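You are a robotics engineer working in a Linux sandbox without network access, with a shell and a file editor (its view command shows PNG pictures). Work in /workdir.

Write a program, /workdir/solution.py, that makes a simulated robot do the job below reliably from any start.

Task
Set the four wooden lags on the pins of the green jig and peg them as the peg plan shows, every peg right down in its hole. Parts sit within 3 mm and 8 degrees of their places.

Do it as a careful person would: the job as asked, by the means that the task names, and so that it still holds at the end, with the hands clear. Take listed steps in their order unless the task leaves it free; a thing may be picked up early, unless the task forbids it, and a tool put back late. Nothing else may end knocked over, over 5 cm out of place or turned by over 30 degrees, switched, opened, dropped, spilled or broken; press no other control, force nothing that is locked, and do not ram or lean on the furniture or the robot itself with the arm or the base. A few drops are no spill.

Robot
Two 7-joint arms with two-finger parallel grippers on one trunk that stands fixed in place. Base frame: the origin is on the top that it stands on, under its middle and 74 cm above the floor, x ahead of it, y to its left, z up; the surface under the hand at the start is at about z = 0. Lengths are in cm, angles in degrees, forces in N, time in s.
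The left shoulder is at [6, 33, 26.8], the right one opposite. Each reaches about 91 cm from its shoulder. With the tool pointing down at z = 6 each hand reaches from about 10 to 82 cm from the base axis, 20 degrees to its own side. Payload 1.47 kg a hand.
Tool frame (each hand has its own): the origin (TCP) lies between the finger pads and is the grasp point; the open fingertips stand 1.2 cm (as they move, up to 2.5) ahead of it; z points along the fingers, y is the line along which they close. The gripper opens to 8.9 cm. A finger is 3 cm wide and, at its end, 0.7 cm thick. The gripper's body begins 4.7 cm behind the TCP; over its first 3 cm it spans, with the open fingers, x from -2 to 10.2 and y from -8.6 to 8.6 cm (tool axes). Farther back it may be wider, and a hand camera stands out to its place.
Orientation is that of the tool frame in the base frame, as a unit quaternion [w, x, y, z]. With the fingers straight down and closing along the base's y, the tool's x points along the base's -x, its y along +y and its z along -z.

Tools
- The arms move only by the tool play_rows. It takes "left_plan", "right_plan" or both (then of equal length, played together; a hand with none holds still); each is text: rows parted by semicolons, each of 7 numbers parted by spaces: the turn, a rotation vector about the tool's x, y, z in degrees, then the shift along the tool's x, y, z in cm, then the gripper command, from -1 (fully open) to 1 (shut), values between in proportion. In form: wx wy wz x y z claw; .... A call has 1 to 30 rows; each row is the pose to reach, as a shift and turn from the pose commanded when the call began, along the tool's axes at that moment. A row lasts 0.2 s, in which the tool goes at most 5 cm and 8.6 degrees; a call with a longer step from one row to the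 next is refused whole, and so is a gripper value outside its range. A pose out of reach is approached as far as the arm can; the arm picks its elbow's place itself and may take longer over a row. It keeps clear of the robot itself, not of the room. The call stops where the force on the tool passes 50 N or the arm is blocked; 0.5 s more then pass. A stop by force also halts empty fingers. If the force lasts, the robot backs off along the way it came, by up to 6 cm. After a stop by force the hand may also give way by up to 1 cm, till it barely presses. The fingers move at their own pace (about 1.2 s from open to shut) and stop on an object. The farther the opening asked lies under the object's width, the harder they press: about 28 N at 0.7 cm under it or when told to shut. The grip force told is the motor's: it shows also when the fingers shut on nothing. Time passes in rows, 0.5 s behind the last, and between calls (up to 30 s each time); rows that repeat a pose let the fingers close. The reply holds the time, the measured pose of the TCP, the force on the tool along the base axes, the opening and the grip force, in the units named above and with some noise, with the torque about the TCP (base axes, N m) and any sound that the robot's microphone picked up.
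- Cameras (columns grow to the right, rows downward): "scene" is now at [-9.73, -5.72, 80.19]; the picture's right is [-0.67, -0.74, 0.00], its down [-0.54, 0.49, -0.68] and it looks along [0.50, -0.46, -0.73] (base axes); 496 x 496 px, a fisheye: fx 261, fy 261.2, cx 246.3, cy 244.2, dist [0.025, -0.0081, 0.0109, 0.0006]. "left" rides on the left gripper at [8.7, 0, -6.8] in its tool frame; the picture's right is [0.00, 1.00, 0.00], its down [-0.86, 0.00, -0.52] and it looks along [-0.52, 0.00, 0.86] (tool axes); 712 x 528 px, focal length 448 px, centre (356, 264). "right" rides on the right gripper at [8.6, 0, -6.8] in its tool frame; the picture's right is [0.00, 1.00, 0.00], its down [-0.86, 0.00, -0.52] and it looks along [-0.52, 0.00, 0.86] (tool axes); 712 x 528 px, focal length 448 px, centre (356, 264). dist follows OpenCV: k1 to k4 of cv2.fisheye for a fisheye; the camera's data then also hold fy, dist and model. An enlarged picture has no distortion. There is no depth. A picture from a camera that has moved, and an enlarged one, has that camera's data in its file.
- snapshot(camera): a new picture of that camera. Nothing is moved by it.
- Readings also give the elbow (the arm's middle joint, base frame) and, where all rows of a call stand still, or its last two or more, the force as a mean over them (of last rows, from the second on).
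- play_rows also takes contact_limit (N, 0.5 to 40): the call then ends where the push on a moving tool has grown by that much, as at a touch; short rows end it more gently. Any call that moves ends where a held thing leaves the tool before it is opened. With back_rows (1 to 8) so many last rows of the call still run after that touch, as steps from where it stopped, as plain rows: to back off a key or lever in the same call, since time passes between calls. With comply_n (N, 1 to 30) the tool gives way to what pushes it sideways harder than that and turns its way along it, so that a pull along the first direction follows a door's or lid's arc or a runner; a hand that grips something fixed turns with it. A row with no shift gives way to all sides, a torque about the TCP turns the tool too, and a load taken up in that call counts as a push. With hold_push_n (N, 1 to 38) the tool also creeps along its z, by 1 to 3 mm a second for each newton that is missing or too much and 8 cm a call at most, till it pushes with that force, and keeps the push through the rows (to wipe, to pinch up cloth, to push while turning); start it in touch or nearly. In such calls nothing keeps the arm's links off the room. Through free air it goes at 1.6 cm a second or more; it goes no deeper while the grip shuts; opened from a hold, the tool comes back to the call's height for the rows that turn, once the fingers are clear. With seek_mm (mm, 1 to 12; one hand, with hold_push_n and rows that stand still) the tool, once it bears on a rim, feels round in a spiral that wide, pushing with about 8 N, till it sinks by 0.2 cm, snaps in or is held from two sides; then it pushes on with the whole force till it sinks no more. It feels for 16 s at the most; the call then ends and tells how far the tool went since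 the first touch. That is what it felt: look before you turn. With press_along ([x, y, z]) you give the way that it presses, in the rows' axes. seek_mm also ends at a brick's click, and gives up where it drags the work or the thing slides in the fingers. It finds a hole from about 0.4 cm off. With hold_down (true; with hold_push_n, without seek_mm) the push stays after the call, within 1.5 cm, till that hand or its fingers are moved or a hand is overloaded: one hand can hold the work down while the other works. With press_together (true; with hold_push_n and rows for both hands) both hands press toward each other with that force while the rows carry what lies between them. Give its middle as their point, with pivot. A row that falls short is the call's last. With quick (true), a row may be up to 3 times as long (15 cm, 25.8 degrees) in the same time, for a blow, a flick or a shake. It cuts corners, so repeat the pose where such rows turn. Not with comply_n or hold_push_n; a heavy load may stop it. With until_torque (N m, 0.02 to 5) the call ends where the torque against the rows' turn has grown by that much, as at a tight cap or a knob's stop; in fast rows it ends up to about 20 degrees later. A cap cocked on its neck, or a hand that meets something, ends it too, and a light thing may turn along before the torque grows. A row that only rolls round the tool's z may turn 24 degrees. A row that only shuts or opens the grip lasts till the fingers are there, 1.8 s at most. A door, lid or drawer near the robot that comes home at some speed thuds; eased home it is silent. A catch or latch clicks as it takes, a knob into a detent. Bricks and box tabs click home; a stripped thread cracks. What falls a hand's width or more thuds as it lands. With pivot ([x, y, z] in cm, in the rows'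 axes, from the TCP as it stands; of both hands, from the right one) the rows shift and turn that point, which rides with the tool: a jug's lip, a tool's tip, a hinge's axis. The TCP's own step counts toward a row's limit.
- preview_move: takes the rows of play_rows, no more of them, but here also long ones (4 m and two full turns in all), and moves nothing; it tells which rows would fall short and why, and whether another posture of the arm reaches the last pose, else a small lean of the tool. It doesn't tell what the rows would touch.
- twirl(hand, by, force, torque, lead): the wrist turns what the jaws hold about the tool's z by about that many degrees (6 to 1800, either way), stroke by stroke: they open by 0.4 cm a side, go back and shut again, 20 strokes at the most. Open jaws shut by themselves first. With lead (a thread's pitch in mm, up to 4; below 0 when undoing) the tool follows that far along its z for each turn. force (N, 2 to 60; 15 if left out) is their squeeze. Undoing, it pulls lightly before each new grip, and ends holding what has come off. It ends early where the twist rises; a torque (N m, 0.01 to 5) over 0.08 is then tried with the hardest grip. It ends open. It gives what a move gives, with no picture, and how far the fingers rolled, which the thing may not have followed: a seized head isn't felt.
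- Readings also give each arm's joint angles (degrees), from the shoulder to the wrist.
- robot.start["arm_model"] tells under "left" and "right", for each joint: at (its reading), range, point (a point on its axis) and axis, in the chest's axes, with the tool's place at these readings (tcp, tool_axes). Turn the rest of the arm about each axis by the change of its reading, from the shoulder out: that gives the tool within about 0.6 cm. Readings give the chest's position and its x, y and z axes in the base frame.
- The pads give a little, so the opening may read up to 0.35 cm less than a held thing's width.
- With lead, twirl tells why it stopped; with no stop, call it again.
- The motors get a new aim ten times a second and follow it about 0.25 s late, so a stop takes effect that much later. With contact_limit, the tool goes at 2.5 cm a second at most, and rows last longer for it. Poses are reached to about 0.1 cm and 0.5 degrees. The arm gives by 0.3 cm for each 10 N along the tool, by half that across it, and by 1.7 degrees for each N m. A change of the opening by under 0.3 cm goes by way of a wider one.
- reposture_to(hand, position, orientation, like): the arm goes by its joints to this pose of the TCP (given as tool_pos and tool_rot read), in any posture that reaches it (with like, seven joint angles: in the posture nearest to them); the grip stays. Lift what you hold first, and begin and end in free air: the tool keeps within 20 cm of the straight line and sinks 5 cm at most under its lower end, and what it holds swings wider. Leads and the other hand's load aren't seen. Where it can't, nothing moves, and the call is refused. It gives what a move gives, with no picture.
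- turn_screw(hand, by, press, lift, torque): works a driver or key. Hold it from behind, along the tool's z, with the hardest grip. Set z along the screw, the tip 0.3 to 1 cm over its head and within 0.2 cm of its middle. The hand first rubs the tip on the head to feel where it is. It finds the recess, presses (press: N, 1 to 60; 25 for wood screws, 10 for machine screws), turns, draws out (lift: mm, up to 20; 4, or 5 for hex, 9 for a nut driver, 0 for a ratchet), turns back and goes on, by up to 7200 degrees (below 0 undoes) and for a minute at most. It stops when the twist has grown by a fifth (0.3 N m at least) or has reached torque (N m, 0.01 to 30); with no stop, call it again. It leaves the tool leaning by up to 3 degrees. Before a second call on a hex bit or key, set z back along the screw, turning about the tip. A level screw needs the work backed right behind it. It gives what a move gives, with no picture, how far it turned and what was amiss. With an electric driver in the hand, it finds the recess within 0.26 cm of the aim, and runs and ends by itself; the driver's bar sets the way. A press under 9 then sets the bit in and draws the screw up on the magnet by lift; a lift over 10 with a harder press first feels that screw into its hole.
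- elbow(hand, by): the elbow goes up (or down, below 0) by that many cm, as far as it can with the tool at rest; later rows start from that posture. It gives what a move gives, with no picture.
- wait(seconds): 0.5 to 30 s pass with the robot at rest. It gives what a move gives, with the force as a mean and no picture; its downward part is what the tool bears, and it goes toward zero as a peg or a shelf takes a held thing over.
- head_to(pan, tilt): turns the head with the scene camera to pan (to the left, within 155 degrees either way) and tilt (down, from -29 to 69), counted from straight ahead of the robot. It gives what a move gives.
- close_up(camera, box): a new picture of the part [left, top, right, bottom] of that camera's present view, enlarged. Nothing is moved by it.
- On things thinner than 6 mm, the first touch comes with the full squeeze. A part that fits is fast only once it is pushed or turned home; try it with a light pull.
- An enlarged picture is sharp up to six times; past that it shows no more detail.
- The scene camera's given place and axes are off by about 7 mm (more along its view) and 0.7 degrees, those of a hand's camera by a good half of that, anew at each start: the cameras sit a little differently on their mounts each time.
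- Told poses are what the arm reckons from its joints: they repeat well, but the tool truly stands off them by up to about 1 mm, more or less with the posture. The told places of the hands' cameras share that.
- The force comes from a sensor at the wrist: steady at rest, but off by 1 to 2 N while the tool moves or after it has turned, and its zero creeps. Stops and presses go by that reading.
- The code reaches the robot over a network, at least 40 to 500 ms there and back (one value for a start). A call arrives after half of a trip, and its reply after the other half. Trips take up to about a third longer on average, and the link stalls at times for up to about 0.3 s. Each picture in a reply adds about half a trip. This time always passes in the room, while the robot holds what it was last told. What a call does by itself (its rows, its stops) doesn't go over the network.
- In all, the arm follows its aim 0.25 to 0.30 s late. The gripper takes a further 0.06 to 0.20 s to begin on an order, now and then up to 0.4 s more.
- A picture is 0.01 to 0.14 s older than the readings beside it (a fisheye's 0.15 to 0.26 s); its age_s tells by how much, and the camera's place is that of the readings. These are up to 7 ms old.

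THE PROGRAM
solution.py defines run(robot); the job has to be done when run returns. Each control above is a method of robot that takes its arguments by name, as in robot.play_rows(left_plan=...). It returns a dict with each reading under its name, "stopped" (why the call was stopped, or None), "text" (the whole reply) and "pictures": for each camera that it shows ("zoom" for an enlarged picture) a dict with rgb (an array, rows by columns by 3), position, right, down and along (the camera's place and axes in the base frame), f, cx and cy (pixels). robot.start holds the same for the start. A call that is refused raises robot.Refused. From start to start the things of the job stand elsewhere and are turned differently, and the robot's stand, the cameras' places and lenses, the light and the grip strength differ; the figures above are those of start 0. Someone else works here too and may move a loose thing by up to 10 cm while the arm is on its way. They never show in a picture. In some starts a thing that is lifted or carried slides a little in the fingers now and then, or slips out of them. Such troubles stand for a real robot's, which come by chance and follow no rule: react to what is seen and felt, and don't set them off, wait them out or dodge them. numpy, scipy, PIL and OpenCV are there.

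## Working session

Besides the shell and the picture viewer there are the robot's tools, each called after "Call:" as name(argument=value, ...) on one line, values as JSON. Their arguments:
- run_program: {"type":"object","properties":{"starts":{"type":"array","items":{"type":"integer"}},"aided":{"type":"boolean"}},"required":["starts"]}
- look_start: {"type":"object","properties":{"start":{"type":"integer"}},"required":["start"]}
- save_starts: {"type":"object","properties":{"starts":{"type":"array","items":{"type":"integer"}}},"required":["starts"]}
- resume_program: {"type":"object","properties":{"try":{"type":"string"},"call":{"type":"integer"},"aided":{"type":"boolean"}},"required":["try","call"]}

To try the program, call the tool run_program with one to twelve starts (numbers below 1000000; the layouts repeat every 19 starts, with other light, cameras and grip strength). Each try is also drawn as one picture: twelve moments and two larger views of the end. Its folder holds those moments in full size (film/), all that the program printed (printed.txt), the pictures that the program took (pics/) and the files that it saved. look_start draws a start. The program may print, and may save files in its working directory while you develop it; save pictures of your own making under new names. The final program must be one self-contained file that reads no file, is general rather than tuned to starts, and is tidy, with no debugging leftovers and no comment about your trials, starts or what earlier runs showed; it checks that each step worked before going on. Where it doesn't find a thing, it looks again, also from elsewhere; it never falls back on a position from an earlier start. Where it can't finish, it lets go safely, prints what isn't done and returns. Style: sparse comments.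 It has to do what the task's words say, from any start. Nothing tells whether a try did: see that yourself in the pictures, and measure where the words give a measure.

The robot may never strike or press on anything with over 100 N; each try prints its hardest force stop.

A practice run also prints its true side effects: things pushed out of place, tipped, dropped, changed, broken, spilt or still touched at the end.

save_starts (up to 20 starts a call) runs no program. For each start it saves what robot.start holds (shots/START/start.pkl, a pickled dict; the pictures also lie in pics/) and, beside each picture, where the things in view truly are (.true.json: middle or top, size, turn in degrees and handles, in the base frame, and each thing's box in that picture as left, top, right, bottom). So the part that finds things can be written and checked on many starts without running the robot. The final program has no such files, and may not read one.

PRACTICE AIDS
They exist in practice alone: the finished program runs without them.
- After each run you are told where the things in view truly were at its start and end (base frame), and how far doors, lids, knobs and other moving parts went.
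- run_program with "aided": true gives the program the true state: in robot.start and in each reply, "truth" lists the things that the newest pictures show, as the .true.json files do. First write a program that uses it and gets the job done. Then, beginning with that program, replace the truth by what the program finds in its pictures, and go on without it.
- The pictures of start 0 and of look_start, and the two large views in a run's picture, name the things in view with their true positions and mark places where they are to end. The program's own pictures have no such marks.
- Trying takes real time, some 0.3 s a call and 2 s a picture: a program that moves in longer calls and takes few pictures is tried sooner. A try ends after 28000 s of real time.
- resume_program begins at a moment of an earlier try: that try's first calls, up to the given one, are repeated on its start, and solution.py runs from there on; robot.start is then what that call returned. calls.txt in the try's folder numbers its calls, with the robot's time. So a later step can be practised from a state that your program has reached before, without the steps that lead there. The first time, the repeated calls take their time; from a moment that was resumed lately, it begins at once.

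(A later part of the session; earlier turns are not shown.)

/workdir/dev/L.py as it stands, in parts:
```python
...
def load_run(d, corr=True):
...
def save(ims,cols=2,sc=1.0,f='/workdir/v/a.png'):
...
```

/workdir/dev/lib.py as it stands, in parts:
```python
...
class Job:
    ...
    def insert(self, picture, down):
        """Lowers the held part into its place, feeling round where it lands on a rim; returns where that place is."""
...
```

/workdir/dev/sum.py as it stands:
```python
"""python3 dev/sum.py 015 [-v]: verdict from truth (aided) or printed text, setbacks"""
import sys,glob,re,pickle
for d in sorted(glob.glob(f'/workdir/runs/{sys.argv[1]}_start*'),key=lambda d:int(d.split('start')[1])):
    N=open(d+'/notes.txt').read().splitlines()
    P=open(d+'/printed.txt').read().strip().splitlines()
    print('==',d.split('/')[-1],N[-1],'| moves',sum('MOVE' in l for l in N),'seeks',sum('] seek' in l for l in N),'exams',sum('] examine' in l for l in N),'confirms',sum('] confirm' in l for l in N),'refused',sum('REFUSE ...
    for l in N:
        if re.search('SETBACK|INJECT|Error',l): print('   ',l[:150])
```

```bash
cd /workdir; python3 dev/sum.py 016 | cut -c1-220 | head -120
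```

```text
== 016_start0 [760s c520 p149] END cpu 69.19 | moves 25 seeks 0 exams 6 confirms 4 refused 0 | All lags are on their pins and pegged as the plan shows.
    [51s c28 p11] INJECT lag [ 22.87 -41.07  10.25]
    [54s c30 p11] SETBACK the part slipped out of the fingers
    [88s c58 p21] INJECT lag [ 24.19 -42.26  10.11]
    [91s c60 p21] SETBACK the part slipped out of the fingers
    [359s c228 p70] INJECT peg [ 21.49 -48.56  11.23]
    [362s c230 p70] SETBACK the part slipped out of the fingers
    [419s c275 p83] SETBACK the hand cannot get over the place
    [443s c293 p88] INJECT peg [ 17.79 -50.43  11.24]
    [446s c295 p88] SETBACK the part slipped out of the fingers
    [592s c396 p119] INJECT peg [ 24.81 -62.3   11.73]
    [595s c398 p119] SETBACK the part slipped out of the fingers
== 016_start1 [4171s c2521 p910] END cpu 1077.24 | moves 64 seeks 1 exams 193 confirms 3 refused 15 | Not done: hole 1 of lag 4
    [57s c29 p11] INJECT lag [ 18.33 -20.36  12.32]
    [60s c31 p11] SETBACK the part slipped out of the fingers
    [111s c59 p21] INJECT lag [ 24.54 -29.21  10.23]
    [114s c61 p21] SETBACK the part slipped out of the fingers
    [372s c220 p68] INJECT peg [ 21.44 -41.99  10.93]
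    [375s c222 p68] SETBACK the part slipped out of the fingers
    [754s c466 p151] INJECT peg [ 18.32 -51.15  10.63]
    [756s c468 p151] SETBACK the part slipped out of the fingers
    [796s c492 p159] INJECT peg [ 27.43 -41.37  10.6 ]
    [799s c494 p159] SETBACK the part slipped out of the fingers
    [1638s c999 p350] SETBACK the part slipped out of the fingers
    [1701s c1043 p363] SETBACK the hand cannot get over the place
    [3444s c2087 p752] SETBACK the hand cannot get over the place
    [3467s c2093 p753] SETBACK no viewpoint is in reach
== 016_start2 [2561s c1399 p565] END cpu 332.71 | moves 29 seeks 0 exams 39 confirms 2 refused 3 | Not done: hole 1 of lag 4
    [56s c28 p11] INJECT lag [26.28 -2.93 13.43]
    [59s c30 p11] SETBACK the part slipped out of the fingers
    [153s c84 p28] INJECT lag [22.45 -9.31 10.24]
    [156s c86 p28] SETBACK the part slipped out of the fingers
    [343s c181 p58] INJECT peg [ 19.56 -37.57  10.49]
    [347s c183 p58] SETBACK the part slipped out of the fingers
    [667s c331 p120] SETBACK the hand cannot get over the place
    [898s c455 p150] INJECT peg [ 25.75 -34.93  10.61]
    [901s c457 p150] SETBACK the part slipped out of the fingers
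    [1030s c528 p170] INJECT peg [ 24.81 -35.13  10.63]
    [1033s c530 p170] SETBACK the part slipped out of the fingers
    [1562s c776 p254] SETBACK the peg rack is not to be seen
    [1590s c792 p262] SETBACK the peg rack is not to be seen
    [1615s c808 p270] SETBACK the peg rack is not to be seen
    [1641s c824 p278] SETBACK the peg rack is not to be seen
    [1665s c840 p286] SETBACK the peg rack is not to be seen
    [1690s c856 p294] SETBACK the peg rack is not to be seen
    [1716s c872 p302] SETBACK the peg rack is not to be seen
    [1744s c888 p310] SETBACK the peg rack is not to be seen
    [1770s c904 p318] SETBACK the peg rack is not to be seen
    [1795s c920 p326] SETBACK the peg rack is not to be seen
    [1821s c936 p334] SETBACK the peg rack is not to be seen
    [1846s c952 p342] SETBACK the peg rack is not to be seen
    [1872s c968 p350] SETBACK the peg rack is not to be seen
    [1898s c984 p358] SETBACK the peg rack is not to be seen
    [1924s c1000 p366] SETBACK the peg rack is not to be seen
    [1952s c1016 p374] SETBACK the peg rack is not to be seen
    [1975s c1030 p381] SETBACK the peg rack is not to be seen
    [2005s c1047 p389] SETBACK the peg rack is not to be seen
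    [2031s c1063 p397] SETBACK the peg rack is not to be seen
    [2058s c1079 p405] SETBACK the peg rack is not to be seen
    [2084s c1095 p413] SETBACK the peg rack is not to be seen
    [2110s c1111 p421] SETBACK the peg rack is not to be seen
    [2138s c1127 p429] SETBACK the peg rack is not to be seen
    [2162s c1143 p437] SETBACK the peg rack is not to be seen
    [2186s c1159 p445] SETBACK the peg rack is not to be seen
    [2211s c1175 p453] SETBACK the peg rack is not to be seen
    [2235s c1191 p461] SETBACK the peg rack is not to be seen
    [2260s c1207 p469] SETBACK the peg rack is not to be seen
    [2284s c1223 p477] SETBACK the peg rack is not to be seen
    [2308s c1239 p485] SETBACK the peg rack is not to be seen
    [2333s c1255 p493] SETBACK the peg rack is not to be seen
    [2358s c1271 p501] SETBACK the peg rack is not to be seen
    [2385s c1287 p509] SETBACK the peg rack is not to be seen
    [2410s c1303 p517] SETBACK the peg rack is not to be seen
    [2434s c1319 p525] SETBACK the peg rack is not to be seen
    [2458s c1335 p533] SETBACK the peg rack is not to be seen
    [2483s c1351 p541] SETBACK the peg rack is not to be seen
    [2509s c1367 p549] SETBACK the peg rack is not to be seen
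    [2534s c1383 p557] SETBACK the peg rack is not to be seen
    [2561s c1399 p565] SETBACK the peg rack is not to be seen
== 016_start5 [608s c387 p101] END cpu 35.87 | moves 21 seeks 0 exams 3 confirms 0 refused 3 | All lags are on their pins and pegged as the plan shows.
    [87s c50 p16] INJECT lag [ 26.16 -13.08  11.27]
    [90s c52 p16] SETBACK the part slipped out of the fingers
    [248s c153 p43] INJECT peg [ 18.76 -47.65  10.51]
    [251s c155 p43] SETBACK the part slipped out of the fingers
    [289s c179 p51] INJECT peg [ 26.61 -35.66   8.96]
    [292s c181 p51] SETBACK the part slipped out of the fingers
    [404s c251 p68] INJECT peg [ 21.84 -54.53  10.24]
    [408s c253 p68] SETBACK the part slipped out of the fingers
```

```bash
cd /workdir; grep -E "MOVE|STOCK|SETBACK|INJECT|\] peg |REFUSED" runs/016_start1/notes.txt | cut -c1-190 | sed -n 1,125p
```

```text
[34s c19 p9] STOCK 0 l[ 11.2 -10.9   0.7]t0 l[19.  -6.2  0.7]t0 l[24.6 -4.2  0.7]t0 l[30.5 -5.8  0.7]t0 rack 13 undone 17
[34s c19 p9] MOVE lag [30.49 -5.81  0.7 ] -> 0 [ 16.75 -32.99   2.3 ] cost 7.23 grip 5.40 [-7.46  0.    1.66] [ 53. -25.  13. 165. -13.  78. 160.]
[57s c29 p11] INJECT lag [ 18.33 -20.36  12.32]
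[60s c31 p11] SETBACK the part slipped out of the fingers
[91s c49 p19] STOCK 0 l[ 11.2 -11.    0.7]t0 l[19.  -6.2  0.7]t0 l[ 17.9 -26.7   2.1]t2 l[24.7 -4.1  0.7]t0 rack 13 undone 17
[91s c49 p19] MOVE lag [ 17.88 -26.66   2.06] -> 3 [ 29.35 -33.03   2.3 ] cost 2.60 grip 0.50 [-0.61  0.    1.71] [ 28. -22.  -1. 164. -36.  61. 142.]
[111s c59 p21] INJECT lag [ 24.54 -29.21  10.23]
[114s c61 p21] SETBACK the part slipped out of the fingers
[152s c87 p33] STOCK 0 l[ 11.3 -10.9   0.7]t0 l[19.  -6.2  0.7]t0 l[24.6 -4.2  0.7]t0 lE[ 25.2 -29.9   2.7]t2 rack 13 undone 17
[152s c87 p33] MOVE lag [ 25.23 -29.9    2.67] -> None [34.51 -0.05  1.43] cost 7.25 grip 0.00 [-0.1  0.   1.7] [  75.   12.    6.  131.  -46.   71. -150.]
[213s c115 p41] STOCK 0 l[ 11.2 -10.8   0.7]t0 l[18.9 -6.   0.7]t0 l[24.6 -4.   0.7]t0 l[33.7  0.1  0.7]t0 rack 13 undone 17
[213s c115 p41] MOVE lag [33.7   0.06  0.7 ] -> 0 [ 16.75 -32.99   2.3 ] cost 7.38 grip 5.40 [-7.46  0.    1.66] [ -53.  -25.  -13.  165.   13.   78. -160.]
[247s c133 p46] MOVE lag [24.58 -4.01  0.7 ] -> 1 [ 20.95 -33.01   2.3 ] cost 4.27 grip 0.85 [-0.96  0.    1.66] [ 48. -31.  -1. 172. -29.  75. 154.]
[277s c150 p51] MOVE lag [18.93 -6.    0.7 ] -> 2 [ 25.15 -33.02   2.3 ] cost 2.23 grip 0.00 [-0.1  0.   1.7] [ 24. -42.   1. 175. -26.  60. 130.]
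[300s c167 p56] MOVE lag [ 11.18 -10.76   0.7 ] -> 3 [ 29.35 -33.03   2.3 ] cost 2.93 grip 0.65 [0.55 0.   1.56] [  6. -37.   2. 172. -15.  47. 108.]
[322s c184 p61] MOVE black peg [ 21.09 -50.53   2.15] -> (0, 4) [ 16.75 -35.28   3.35] cost 3.25 grip 1 [-1.06  0.    1.16] [-48. -23.  39. 160.  10.  81. 168.]
[341s c198 p64] MOVE black peg [ 25.09 -50.55   2.15] -> (0, 1) [ 16.79 -28.38   3.35] cost 1.92 grip 0 [-0.71  0.    1.21] [ 25. -32.  20. 167.  -2.  76. 160.]
[360s c212 p67] MOVE red peg [ 29.09 -54.56   2.15] -> (0, 6) [ 16.72 -39.88   3.35] cost 0.98 grip 0 [-0.71  0.    1.21] [-24. -30.  15. 166.  -6.  75. 160.]
[372s c220 p68] INJECT peg [ 21.44 -41.99  10.93]
[375s c222 p68] SETBACK the part slipped out of the fingers
[394s c238 p75] peg 0.30 0.36 [ 18.69 -39.89   2.88] 89.45
[394s c238 p75] STOCK 0 r[ 18.8 -41.9   1.8]t90in a gap rack 10 undone 11
[394s c238 p75] MOVE lag [ 20.96 -32.99   2.3 ] -> None [20.   -8.74  0.7 ] cost 7.67 grip 2.95 [-0.96  0.    1.66] [ 81. -24.   8. 170. -56.  49. 132.]
[459s c270 p86] peg 0.40 0.32 [ 18.71 -39.8    1.69] 98.88
[468s c276 p89] peg 0.40 0.40 [ 18.8  -39.93   1.69] 78.16
[476s c282 p92] peg 0.38 0.29 [ 12.92 -33.35   1.87] 26.22
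[521s c311 p105] peg 0.41 0.28 [ 12.7  -33.59   1.3 ] 41.80
[532s c319 p109] peg 0.42 0.29 [ 12.49 -32.31   0.21] 131.78
[612s c368 p130] STOCK 1 l[20.1 -8.7  0.7]t0 rack 10 undone 12
[612s c368 p130] MOVE lag [20.11 -8.74  0.7 ] -> 1 [ 20.95 -33.01   2.3 ] cost 3.45 grip 0.85 [-0.96  0.    1.66] [ -48.  -31.    1.  172.   29.   75. -154.]
[636s c386 p135] MOVE black peg [ 17.02 -50.51   2.15] -> (0, 0) [ 16.79 -26.03   3.35] cost 2.61 grip 0 [-0.71  0.    1.21] [ 60. -32.   2. 169. -15.  76. 160.]
[662s c401 p138] MOVE black peg [ 13.03 -50.5    2.15] -> (1, 2) [ 20.94 -30.7    3.35] cost 1.23 grip 0 [-0.71  0.    1.21] [ 38. -28.  -0. 166. -19.  74. 158.]
[682s c415 p141] MOVE black peg [ 24.98 -54.51   2.15] -> (1, 1) [ 20.94 -28.4    3.35] cost 1.54 grip 0 [-0.71  0.    1.21] [ 48. -32.   2. 169. -21.  72. 152.]
[704s c430 p144] MOVE black peg [ 20.99 -54.51   2.15] -> (1, 5) [ 20.93 -37.6    3.35] cost 0.79 grip 0 [-0.71  0.    1.21] [  6. -26.   4. 165. -17.  73. 158.]
[722s c444 p147] MOVE black peg [ 17.01 -54.5    2.15] -> (2, 3) [ 25.19 -33.02   3.35] cost 0.72 grip 0 [-0.71  0.    1.21] [ 22. -19.   2. 160. -20.  70. 156.]
[742s c458 p150] MOVE black peg [ 13.02 -54.49   2.15] -> (2, 4) [ 25.18 -35.32   3.35] cost 1.16 grip 0 [-0.71  0.    1.21] [ 25. -30.   1. 168. -30.  67. 144.]
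[754s c466 p151] INJECT peg [ 18.32 -51.15  10.63]
[756s c468 p151] SETBACK the part slipped out of the fingers
[782s c484 p158] peg 0.66 0.56 [ 18.11 -51.16   3.36] 0.73
[782s c484 p158] STOCK 1 b[ 18.1 -51.2   3.4]t0 rack 4 undone 6
[782s c484 p158] MOVE black peg [ 18.11 -51.16   3.44] -> (3, 5) [ 29.31 -37.58   3.35] cost 0.76 grip 0 [-0.71  0.    1.21] [ 16. -28.   2. 168. -38.  59. 134.]
[796s c492 p159] INJECT peg [ 27.43 -41.37  10.6 ]
[799s c494 p159] SETBACK the part slipped out of the fingers
[824s c510 p166] peg 0.32 0.34 [ 26.98 -43.33   2.43] 116.28
[903s c556 p188] peg 0.31 0.19 [ 16.43 -47.93   1.8 ] 36.95
[923s c564 p192] STOCK 2 rack 4 undone 6
[923s c564 p192] MOVE black peg [ 21.01 -58.56   2.15] -> (2, 4) [ 25.14 -35.32   3.35] cost 1.43 grip 0 [-0.71  0.    1.21] [ -38.  -28.   -1.  167.   29.   68. -146.]
[948s c579 p195] MOVE black peg [ 25.02 -58.58   2.15] -> (2, 2) [ 25.16 -30.72   3.35] cost 0.77 grip 0 [-0.71  0.    1.21] [ -25.  -30.   -1.  169.   30.   67. -144.]
[965s c593 p198] MOVE black peg [ 17.01 -58.55   2.15] -> (3, 3) [ 29.33 -32.98   3.35] cost 0.72 grip 0 [-0.71  0.    1.21] [ -25.  -23.   -3.  164.   34.   62. -140.]
[993s c608 p201] MOVE black peg [ 12.98 -58.55   2.15] -> (3, 5) [ 29.32 -37.58   3.35] cost 0.82 grip 0 [-0.71  0.    1.21] [ -41.  -22.    2.  163.   35.   63. -142.]
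[1041s c644 p214] peg 0.43 0.32 [ 12.66 -34.48   1.21] 58.42
[1050s c650 p217] peg 0.39 0.44 [ 27.34 -43.34   2.44] 118.92
[1108s c692 p235] peg 0.38 0.24 [ 12.81 -32.55   1.33] 30.15
[1260s c794 p283] peg 0.41 0.31 [ 12.53 -32.17   0.7 ] 110.05
[1315s c819 p293] REFUSED reposture_to it found no way there; nothing moved
[1315s c820 p293] REFUSED reposture_to it found no way there; nothing moved
[1315s c821 p293] REFUSED reposture_to it found no way there; nothing moved
[1315s c822 p293] REFUSED reposture_to it found no way there; nothing moved
[1315s c823 p293] REFUSED reposture_to it found no way there; nothing moved
[1331s c825 p293] REFUSED reposture_to it found no way there; nothing moved
[1331s c826 p293] REFUSED reposture_to it found no way there; nothing moved
[1331s c827 p293] REFUSED reposture_to it found no way there; nothing moved
[1331s c828 p293] REFUSED reposture_to it found no way there; nothing moved
[1331s c829 p293] REFUSED reposture_to it found no way there; nothing moved
[1335s c831 p293] REFUSED reposture_to it found no way there; nothing moved
[1353s c845 p299] peg 0.33 0.35 [ 23.01 -24.2    2.38] 88.71
[1362s c851 p302] peg 0.35 0.34 [ 27.27 -23.94   2.63] 79.58
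[1370s c857 p305] peg 0.31 0.36 [ 18.72 -23.83   2.46] 66.93
[1374s c859 p306] STOCK 1 r[ 18.8 -41.9   1.8]t90in a gap rack 0 undone 2
[1374s c859 p306] MOVE black peg [ 20.97 -28.35   3.35] -> in the rack [ 29.08 -54.55   2.15] cost 5.51 grip 0 [-0.71  0.    1.21] [-12.  -5. -10. 147. -36.  62. 142.]
[1407s c873 p309] MOVE black peg [ 20.96 -30.64   3.35] -> in the rack [ 29.09 -50.55   2.15] cost 4.87 grip 0 [-0.71  0.    1.21] [-14. -20.   0. 162. -46.  52. 130.]
[1427s c887 p312] MOVE black peg [ 20.93 -37.55   3.35] -> in the rack [ 25.09 -50.54   2.15] cost 4.54 grip 0 [-0.71  0.    1.21] [-20. -19.   4. 161. -37.  59. 138.]
[1446s c901 p315] MOVE lag [ 20.97 -32.94   2.3 ] -> None [20.   -8.74  0.7 ] cost 7.54 grip 2.95 [-0.96  0.    1.66] [ 81. -24.   8. 170. -56.  49. 132.]
[1506s c933 p326] peg 0.40 0.40 [ 18.76 -39.91   1.68] 78.31
[1514s c939 p329] peg 0.39 0.26 [ 18.63 -39.81   2.62] 112.00
[1590s c989 p348] STOCK 2 l[20.1 -8.7  0.7]t0 rack 3 undone 6
[1590s c989 p348] MOVE lag [20.07 -8.7   0.7 ] -> 1 [ 20.95 -33.01   2.3 ] cost 3.06 grip 0.85 [-0.96  0.    1.66] [ 48. -31.  -1. 172. -29.  75. 154.]
[1638s c999 p350] SETBACK the part slipped out of the fingers
[1654s c1011 p355] STOCK 2 l[20.  -8.3  0.7]t0 rack 3 undone 6
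[1654s c1011 p355] MOVE lag [20.04 -8.26  0.7 ] -> 1 [ 20.95 -33.01   2.3 ] cost 4.14 grip 0.85 [-0.96  0.    1.66] [ -48.  -31.    1.  172.   29.   75. -154.]
[1680s c1028 p360] MOVE black peg [ 25.03 -50.48   2.15] -> (1, 2) [ 20.88 -30.64   3.35] cost 0.77 grip 0 [-0.71  0.    1.21] [ -17.  -28.   -2.  166.   17.   73. -158.]
[1700s c1042 p363] MOVE black peg [ 29.07 -50.46   2.15] -> (1, 5) [ 20.86 -37.54   3.35] cost 0.56 grip 0 [-0.71  0.    1.21] [ -44.  -28.   -3.  166.   19.   73. -156.]
[1701s c1043 p363] SETBACK the hand cannot get over the place
[1713s c1053 p367] STOCK 2 rack 2 undone 4
[1713s c1053 p367] MOVE black peg [ 29.14 -50.49   2.15] -> (1, 5) [ 20.94 -37.51   3.35] cost 0.51 grip 0 [-0.71  0.    1.21] [ -44.  -28.   -2.  166.   19.   73. -156.]
[1732s c1067 p370] MOVE black peg [ 29.14 -54.51   2.15] -> (1, 1) [ 20.98 -28.31   3.35] cost 2.16 grip 0 [-0.71  0.    1.21] [ 48. -32.   3. 169. -21.  72. 152.]
[1786s c1105 p383] peg 0.39 0.27 [ 12.61 -33.65   0.78] 97.57
[1794s c1111 p386] peg 0.41 0.44 [ 27.3  -43.28   2.49] 117.45
[1803s c1118 p389] peg 0.38 0.26 [ 12.63 -33.69   0.82] 107.34
[1903s c1184 p421] peg 0.43 0.30 [ 12.46 -32.32   0.57] 101.90
[1947s c1209 p430] STOCK 1 r[ 18.8 -41.9   1.8]t90in a gap rack 0 undone 2
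[1947s c1209 p430] MOVE black peg [ 20.93 -28.38   3.35] -> in the rack [ 29.02 -54.54   2.15] cost 4.84 grip 0 [-0.71  0.    1.21] [-12.  -5. -10. 147. -36.  62. 142.]
[2004s c1225 p433] MOVE black peg [ 20.92 -30.69   3.35] -> in the rack [ 29.03 -50.54   2.15] cost 4.86 grip 0 [-0.71  0.    1.21] [-14. -20.  -0. 162. -46.  52. 130.]
[2024s c1239 p436] MOVE black peg [ 20.85 -37.53   3.35] -> in the rack [ 25.03 -50.53   2.15] cost 4.54 grip 0 [-0.71  0.    1.21] [-20. -19.   3. 161. -37.  59. 138.]
[2044s c1253 p439] MOVE lag [ 20.9  -32.98   2.3 ] -> None [ 24.   -11.54   0.7 ] cost 7.79 grip 2.95 [-0.96  0.    1.66] [ 70. -31.   6. 175. -63.  43. 126.]
[2105s c1286 p450] peg 0.39 0.34 [ 18.71 -39.97   1.55] 85.60
[2114s c1292 p453] peg 0.42 0.34 [ 18.66 -39.82   2.88] 87.55
[2248s c1370 p487] STOCK 2 l[ 24.1 -11.5   0.7]t0 rack 3 undone 6
[2248s c1370 p487] MOVE lag [ 24.11 -11.54   0.7 ] -> 1 [ 20.95 -33.01   2.3 ] cost 3.82 grip 0.85 [-0.96  0.    1.66] [ 48. -31.  -1. 172. -29.  75. 154.]
[2273s c1389 p492] MOVE black peg [ 25.06 -50.44   2.15] -> (1, 2) [ 20.93 -30.68   3.35] cost 0.95 grip 0 [-0.71  0.    1.21] [ 38. -28.   0. 166. -19.  74. 158.]
[2292s c1403 p495] MOVE black peg [ 29.07 -50.46   2.15] -> (1, 5) [ 20.92 -37.58   3.35] cost 0.68 grip 0 [-0.71  0.    1.21] [ 10. -30.   4. 167. -19.  72. 154.]
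[2311s c1417 p498] MOVE black peg [ 29.01 -54.46   2.15] -> (1, 1) [ 20.93 -28.38   3.35] cost 1.16 grip 0 [-0.71  0.    1.21] [ 48. -32.   2. 169. -21.  72. 152.]
[2361s c1454 p511] peg 0.39 0.29 [ 12.57 -33.94   0.33] 78.48
[2378s c1463 p514] peg 0.43 0.34 [ 12.57 -31.97   0.72] 104.58
[2387s c1469 p517] peg 0.38 0.42 [ 27.34 -43.36   2.42] 117.47
[2387s c1469 p517] STOCK 0 r[ 18.8 -41.9   1.8]t90in a gap b[ 27.3 -43.4   2.5]t117 rack 0 undone 2
[2387s c1469 p517] MOVE black peg [ 20.95 -28.37   3.35] -> in the rack [ 29.01 -54.55   2.15] cost 5.87 grip 0 [-0.71  0.    1.21] [-12.  -5. -10. 147. -36.  62. 142.]
[2418s c1484 p520] MOVE black peg [ 20.93 -30.67   3.35] -> in the rack [ 29.01 -50.55   2.15] cost 4.86 grip 0 [-0.71  0.    1.21] [-14. -20.  -0. 162. -46.  52. 130.]
[2440s c1498 p523] MOVE black peg [ 20.96 -37.55   3.35] -> in the rack [ 25.01 -50.55   2.15] cost 4.54 grip 0 [-0.71  0.    1.21] [-20. -19.   3. 161. -37.  59. 138.]
[2460s c1512 p526] MOVE lag [ 20.95 -33.     2.3 ] -> None [ 24.   -11.54   0.7 ] cost 7.71 grip 2.95 [-0.96  0.    1.66] [ 70. -31.   6. 175. -63.  43. 126.]
[2519s c1545 p537] peg 0.40 0.34 [ 18.77 -39.88   1.78] 91.06
[2529s c1551 p540] peg 0.38 0.38 [ 27.32 -43.3    2.52] 115.47
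[2537s c1557 p543] peg 0.38 0.32 [ 18.66 -39.67   2.72] 127.99
[2547s c1563 p546] peg 0.39 0.29 [ 12.94 -33.14   1.23] 37.64
[2555s c1569 p549] peg 0.42 0.39 [ 26.95 -43.31   2.47] 115.52
[2747s c1677 p599] REFUSED reposture_to it found no way there; nothing moved
[2749s c1679 p599] REFUSED reposture_to it found no way there; nothing moved
[2756s c1686 p601] REFUSED reposture_to it found no way there; nothing moved
[2756s c1687 p601] REFUSED reposture_to it found no way there; nothing moved
[2808s c1715 p613] peg 0.34 0.28 [ 18.61 -39.56   2.42] 135.36
[2847s c1742 p626] peg 0.37 0.33 [ 12.57 -34.6    0.92] 81.65
[2860s c1750 p630] STOCK 2 l[ 24.2 -11.6   0.7]t0 rack 3 undone 6
[2860s c1750 p630] MOVE lag [ 24.16 -11.57   0.7 ] -> 1 [ 20.95 -33.01   2.3 ] cost 3.68 grip 0.85 [-0.96  0.    1.66] [ -48.  -31.    1.  172.   29.   75. -154.]
[2886s c1768 p635] MOVE black peg [ 25.05 -50.49   2.15] -> (1, 2) [ 20.93 -30.71   3.35] cost 0.76 grip 0 [-0.71  0.    1.21] [ -17.  -28.   -2.  166.   17.   73. -158.]
[2906s c1782 p638] MOVE black peg [ 29.1  -50.48   2.15] -> (1, 5) [ 20.91 -37.61   3.35] cost 0.55 grip 0 [-0.71  0.    1.21] [ -44.  -28.   -3.  166.   19.   73. -156.]
```

```bash
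cd /workdir; cat > dev/t_a.py <<'E'
import sys; sys.path.insert(0,'dev')
from L import *
R=load_run('016_start1')
ims=[]
for k in (84,85,86,164,165,166,90,91,92):
    p=R.P[k]; ims.append(p.rgb[110:420,180:540])
save(ims,3,1.2)
E
python3 dev/t_a.py
```

```text
(no output)
```

View /workdir/v/a.png

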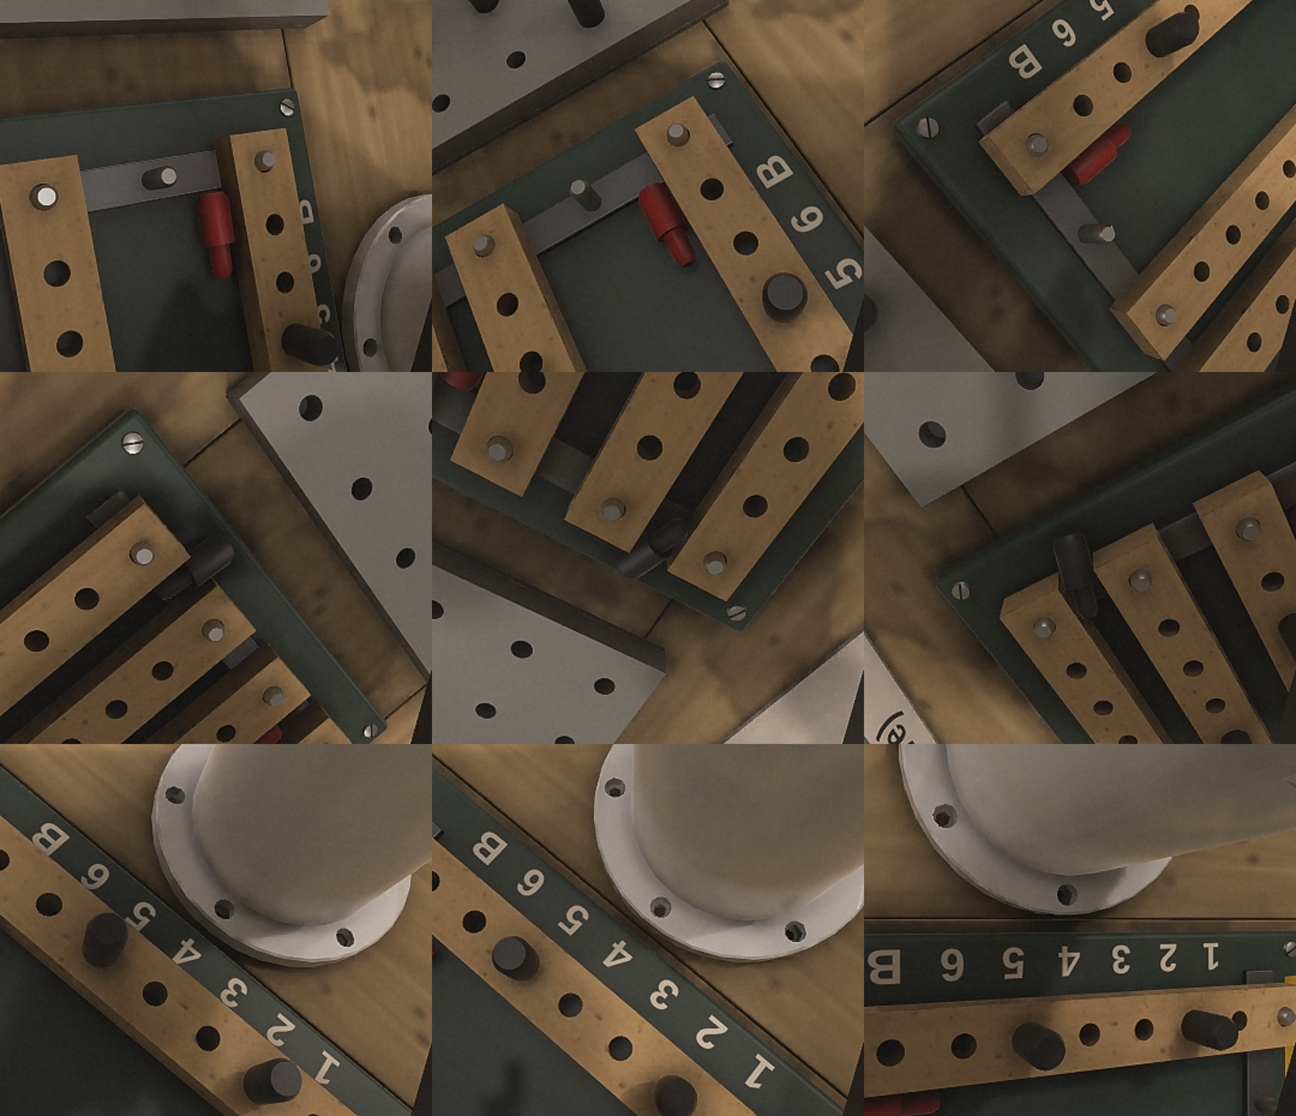

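```bash
cd /workdir; grep -l -i "slip\|left the tool\|leaves" runs/*/printed.txt | head -30; for d in runs/01[2345]*; do grep -B3 "SETBACK the part slipped" $d/notes.txt | cut -c1-150 | sed "s|^|$d |"; done; cat dev/t_peg2.py | head -60
```

```text
runs/012_start11/printed.txt
runs/012_start9/printed.txt
runs/015_start11/printed.txt
runs/016_start0/printed.txt
runs/016_start1/printed.txt
runs/016_start2/printed.txt
runs/016_start5/printed.txt
runs/012_start11 [64s c37 p14] LAG 0 [28.44 -7.74] -93.77 hold [-7.46  0.    1.66] 42.00 [ 74.59  30.08 -12.34 105.07 -10.03  84.45 160.  ] [ 49.76 -22.69  16.09 165.8
runs/012_start11 [69s c40 p15] hover 0.99 [-0.   -0.09  0.   -0.   -0.    0.01]
runs/012_start11 [75s c43 p15] gripped 2.61 26.00 [-0.3, 0.3, 0.1]
runs/012_start11 [79s c45 p15] SETBACK the part slipped out of the fingers 
runs/012_start9 [34s c16 p7] LAG 0 [16.83 -4.48] -75.87 hold [-7.46  0.    1.66] 42.00 [103.31  26.59 -20.9  112.18  -6.    82.11 160.  ] [ 49.88 -22.79  16.02 165.93
runs/012_start9 [40s c19 p8] hover 0.97 [ 0.01 -0.02  0.    0.    0.    0.  ]
runs/012_start9 [48s c22 p8] gripped 2.61 27.90 [0.1, 0.0, -0.1]
runs/012_start9 [50s c23 p8] SETBACK the part slipped out of the fingers 
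runs/012_start9 --
runs/012_start9 [422s c250 p58] PEG (3, 3) [ 24.94 -58.52] 180.00 -90.01 35.00 [ 27.59 -24.16   0.93 163.48 -33.87  63.53 140.  ]
runs/012_start9 [427s c253 p59] hover 0.95 [0.04 0.  ]
runs/012_start9 [433s c256 p59] gripped 1.28 27.90 [0.0, 0.0, 0.2]
runs/012_start9 [438s c258 p59] SETBACK the part slipped out of the fingers 
runs/014_start13 [84s c45 p13] LAG 2 [39.42 -5.74] -124.28 hold [0.55 0.   1.56] 12.00 [ 64.05  14.07 -24.29 125.75   3.1   53.   162.  ] [ 45.84 -62.41 -42.72 175.98 
runs/014_start13 [88s c48 p14] hover 0.99 [-0.05  0.08  0.    0.    0.    0.02]
runs/014_start13 [95s c51 p14] gripped 2.58 21.70 [0.5, 0.0, 0.6]
runs/014_start13 [97s c52 p14] SETBACK the part slipped out of the fingers
runs/014_start18 [59s c30 p10] LAG 1 [25.06 -4.01] -89.82 hold [-0.96  0.    1.66] 42.00 [ 84.01  23.23 -17.82 116.69  -9.7   80.   160.  ] [ 47.33 -30.55  -0.43 172.3
runs/014_start18 [63s c33 p11] hover 0.98 [-0.07  0.04  0.   -0.    0.    0.  ]
runs/014_start18 [70s c36 p11] gripped 2.60 28.10 [-0.1, -0.3, 0.4]
runs/014_start18 [74s c38 p11] SETBACK the part slipped out of the fingers
runs/015_start11 [172s c97 p37] sight 1.00 [ 0.04 -0.04  0.  ]
runs/015_start11 [177s c100 p38] sight 0.88 [-0.01  0.02  0.  ]
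runs/015_start11 [179s c101 p38] gripped 2.61 25.80 [-0.2, -0.2, -0.1]
runs/015_start11 [181s c102 p38] SETBACK the part slipped out of the fingers
import sys,glob,re,time,copy; sys.path.insert(0,'dev')
from L import *
PEG_MODEL = PEG_HEAD + [Shape(np.vstack([disc(0.38, -HEAD), disc(0.38, -3.0), disc(0.27, -HEAD - SHANK)]), DIM, 20)]
def hues(picture):
    r, g, b = np.log(cv2.GaussianBlur(picture.rgb, (0, 0), 1.2) + 3).transpose(2, 0, 1)
    return np.dstack([g - r, g - b, g])
def peg_view(picture, grey):
    green, yellow, light = (hues(picture) - grey).transpose(2, 0, 1)
    light = np.minimum(light + 8 * np.clip(green + 0.02, 0, 0.12) + 5 * np.clip(yellow - 0.1, 0, 0.2), 0)
    size = int(4.2 * picture.scale(pose(picture.on_level(picture.centre, 2))))
    dark = cv2.morphologyEx(light * picture.free, cv2.MORPH_BLACKHAT, np.ones((size | 1,) * 2, np.uint8))
    black = np.min([(dark - 0.33) / 0.2, (0.02 - green) / 0.04, (0.17 - yellow) / 0.12, (yellow + 0.3) / 0.1], axis=0)
    view = copy.copy(picture)
    view.rgb = np.dstack([100 * np.clip(0.5 - np.maximum(black, (-green - 0.65) / 0.3), 0, 1)] * 3)
    return view
if __name__=='__main__':
  ims=[]
  for s,jy in ((13,-33),(15,-43),(17,-33)):
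    R=load_run(f'014_start{s}')
    ks=[int(re.search(r'p(\d+)\]',l)[1]) for l in open(f'runs/014_start{s}/notes.txt') if 'pegview' in l]
    T={tuple(t['centre']):(t['name'][0],t['yaw'],t['tilt']) for k in ks for t in R.P[k].truth if t['name'].endswith('peg')}
    print(s,[(c,v) for c,v in T.items() if v[2]>2 or c[2] not in (2.2,3.4)])
    p=R.P[ks[1]]
    grey=np.median(sample(hues(p),p.pixels(squares(5,0.5)+[21,jy-21.5,1.8])),axis=0); print(grey)
    for k in (ks[0],ks[-1]): ims+=[R.P[k].rgb,peg_view(R.P[k],grey).rgb*2.5]
  save(ims,4,0.55)
```

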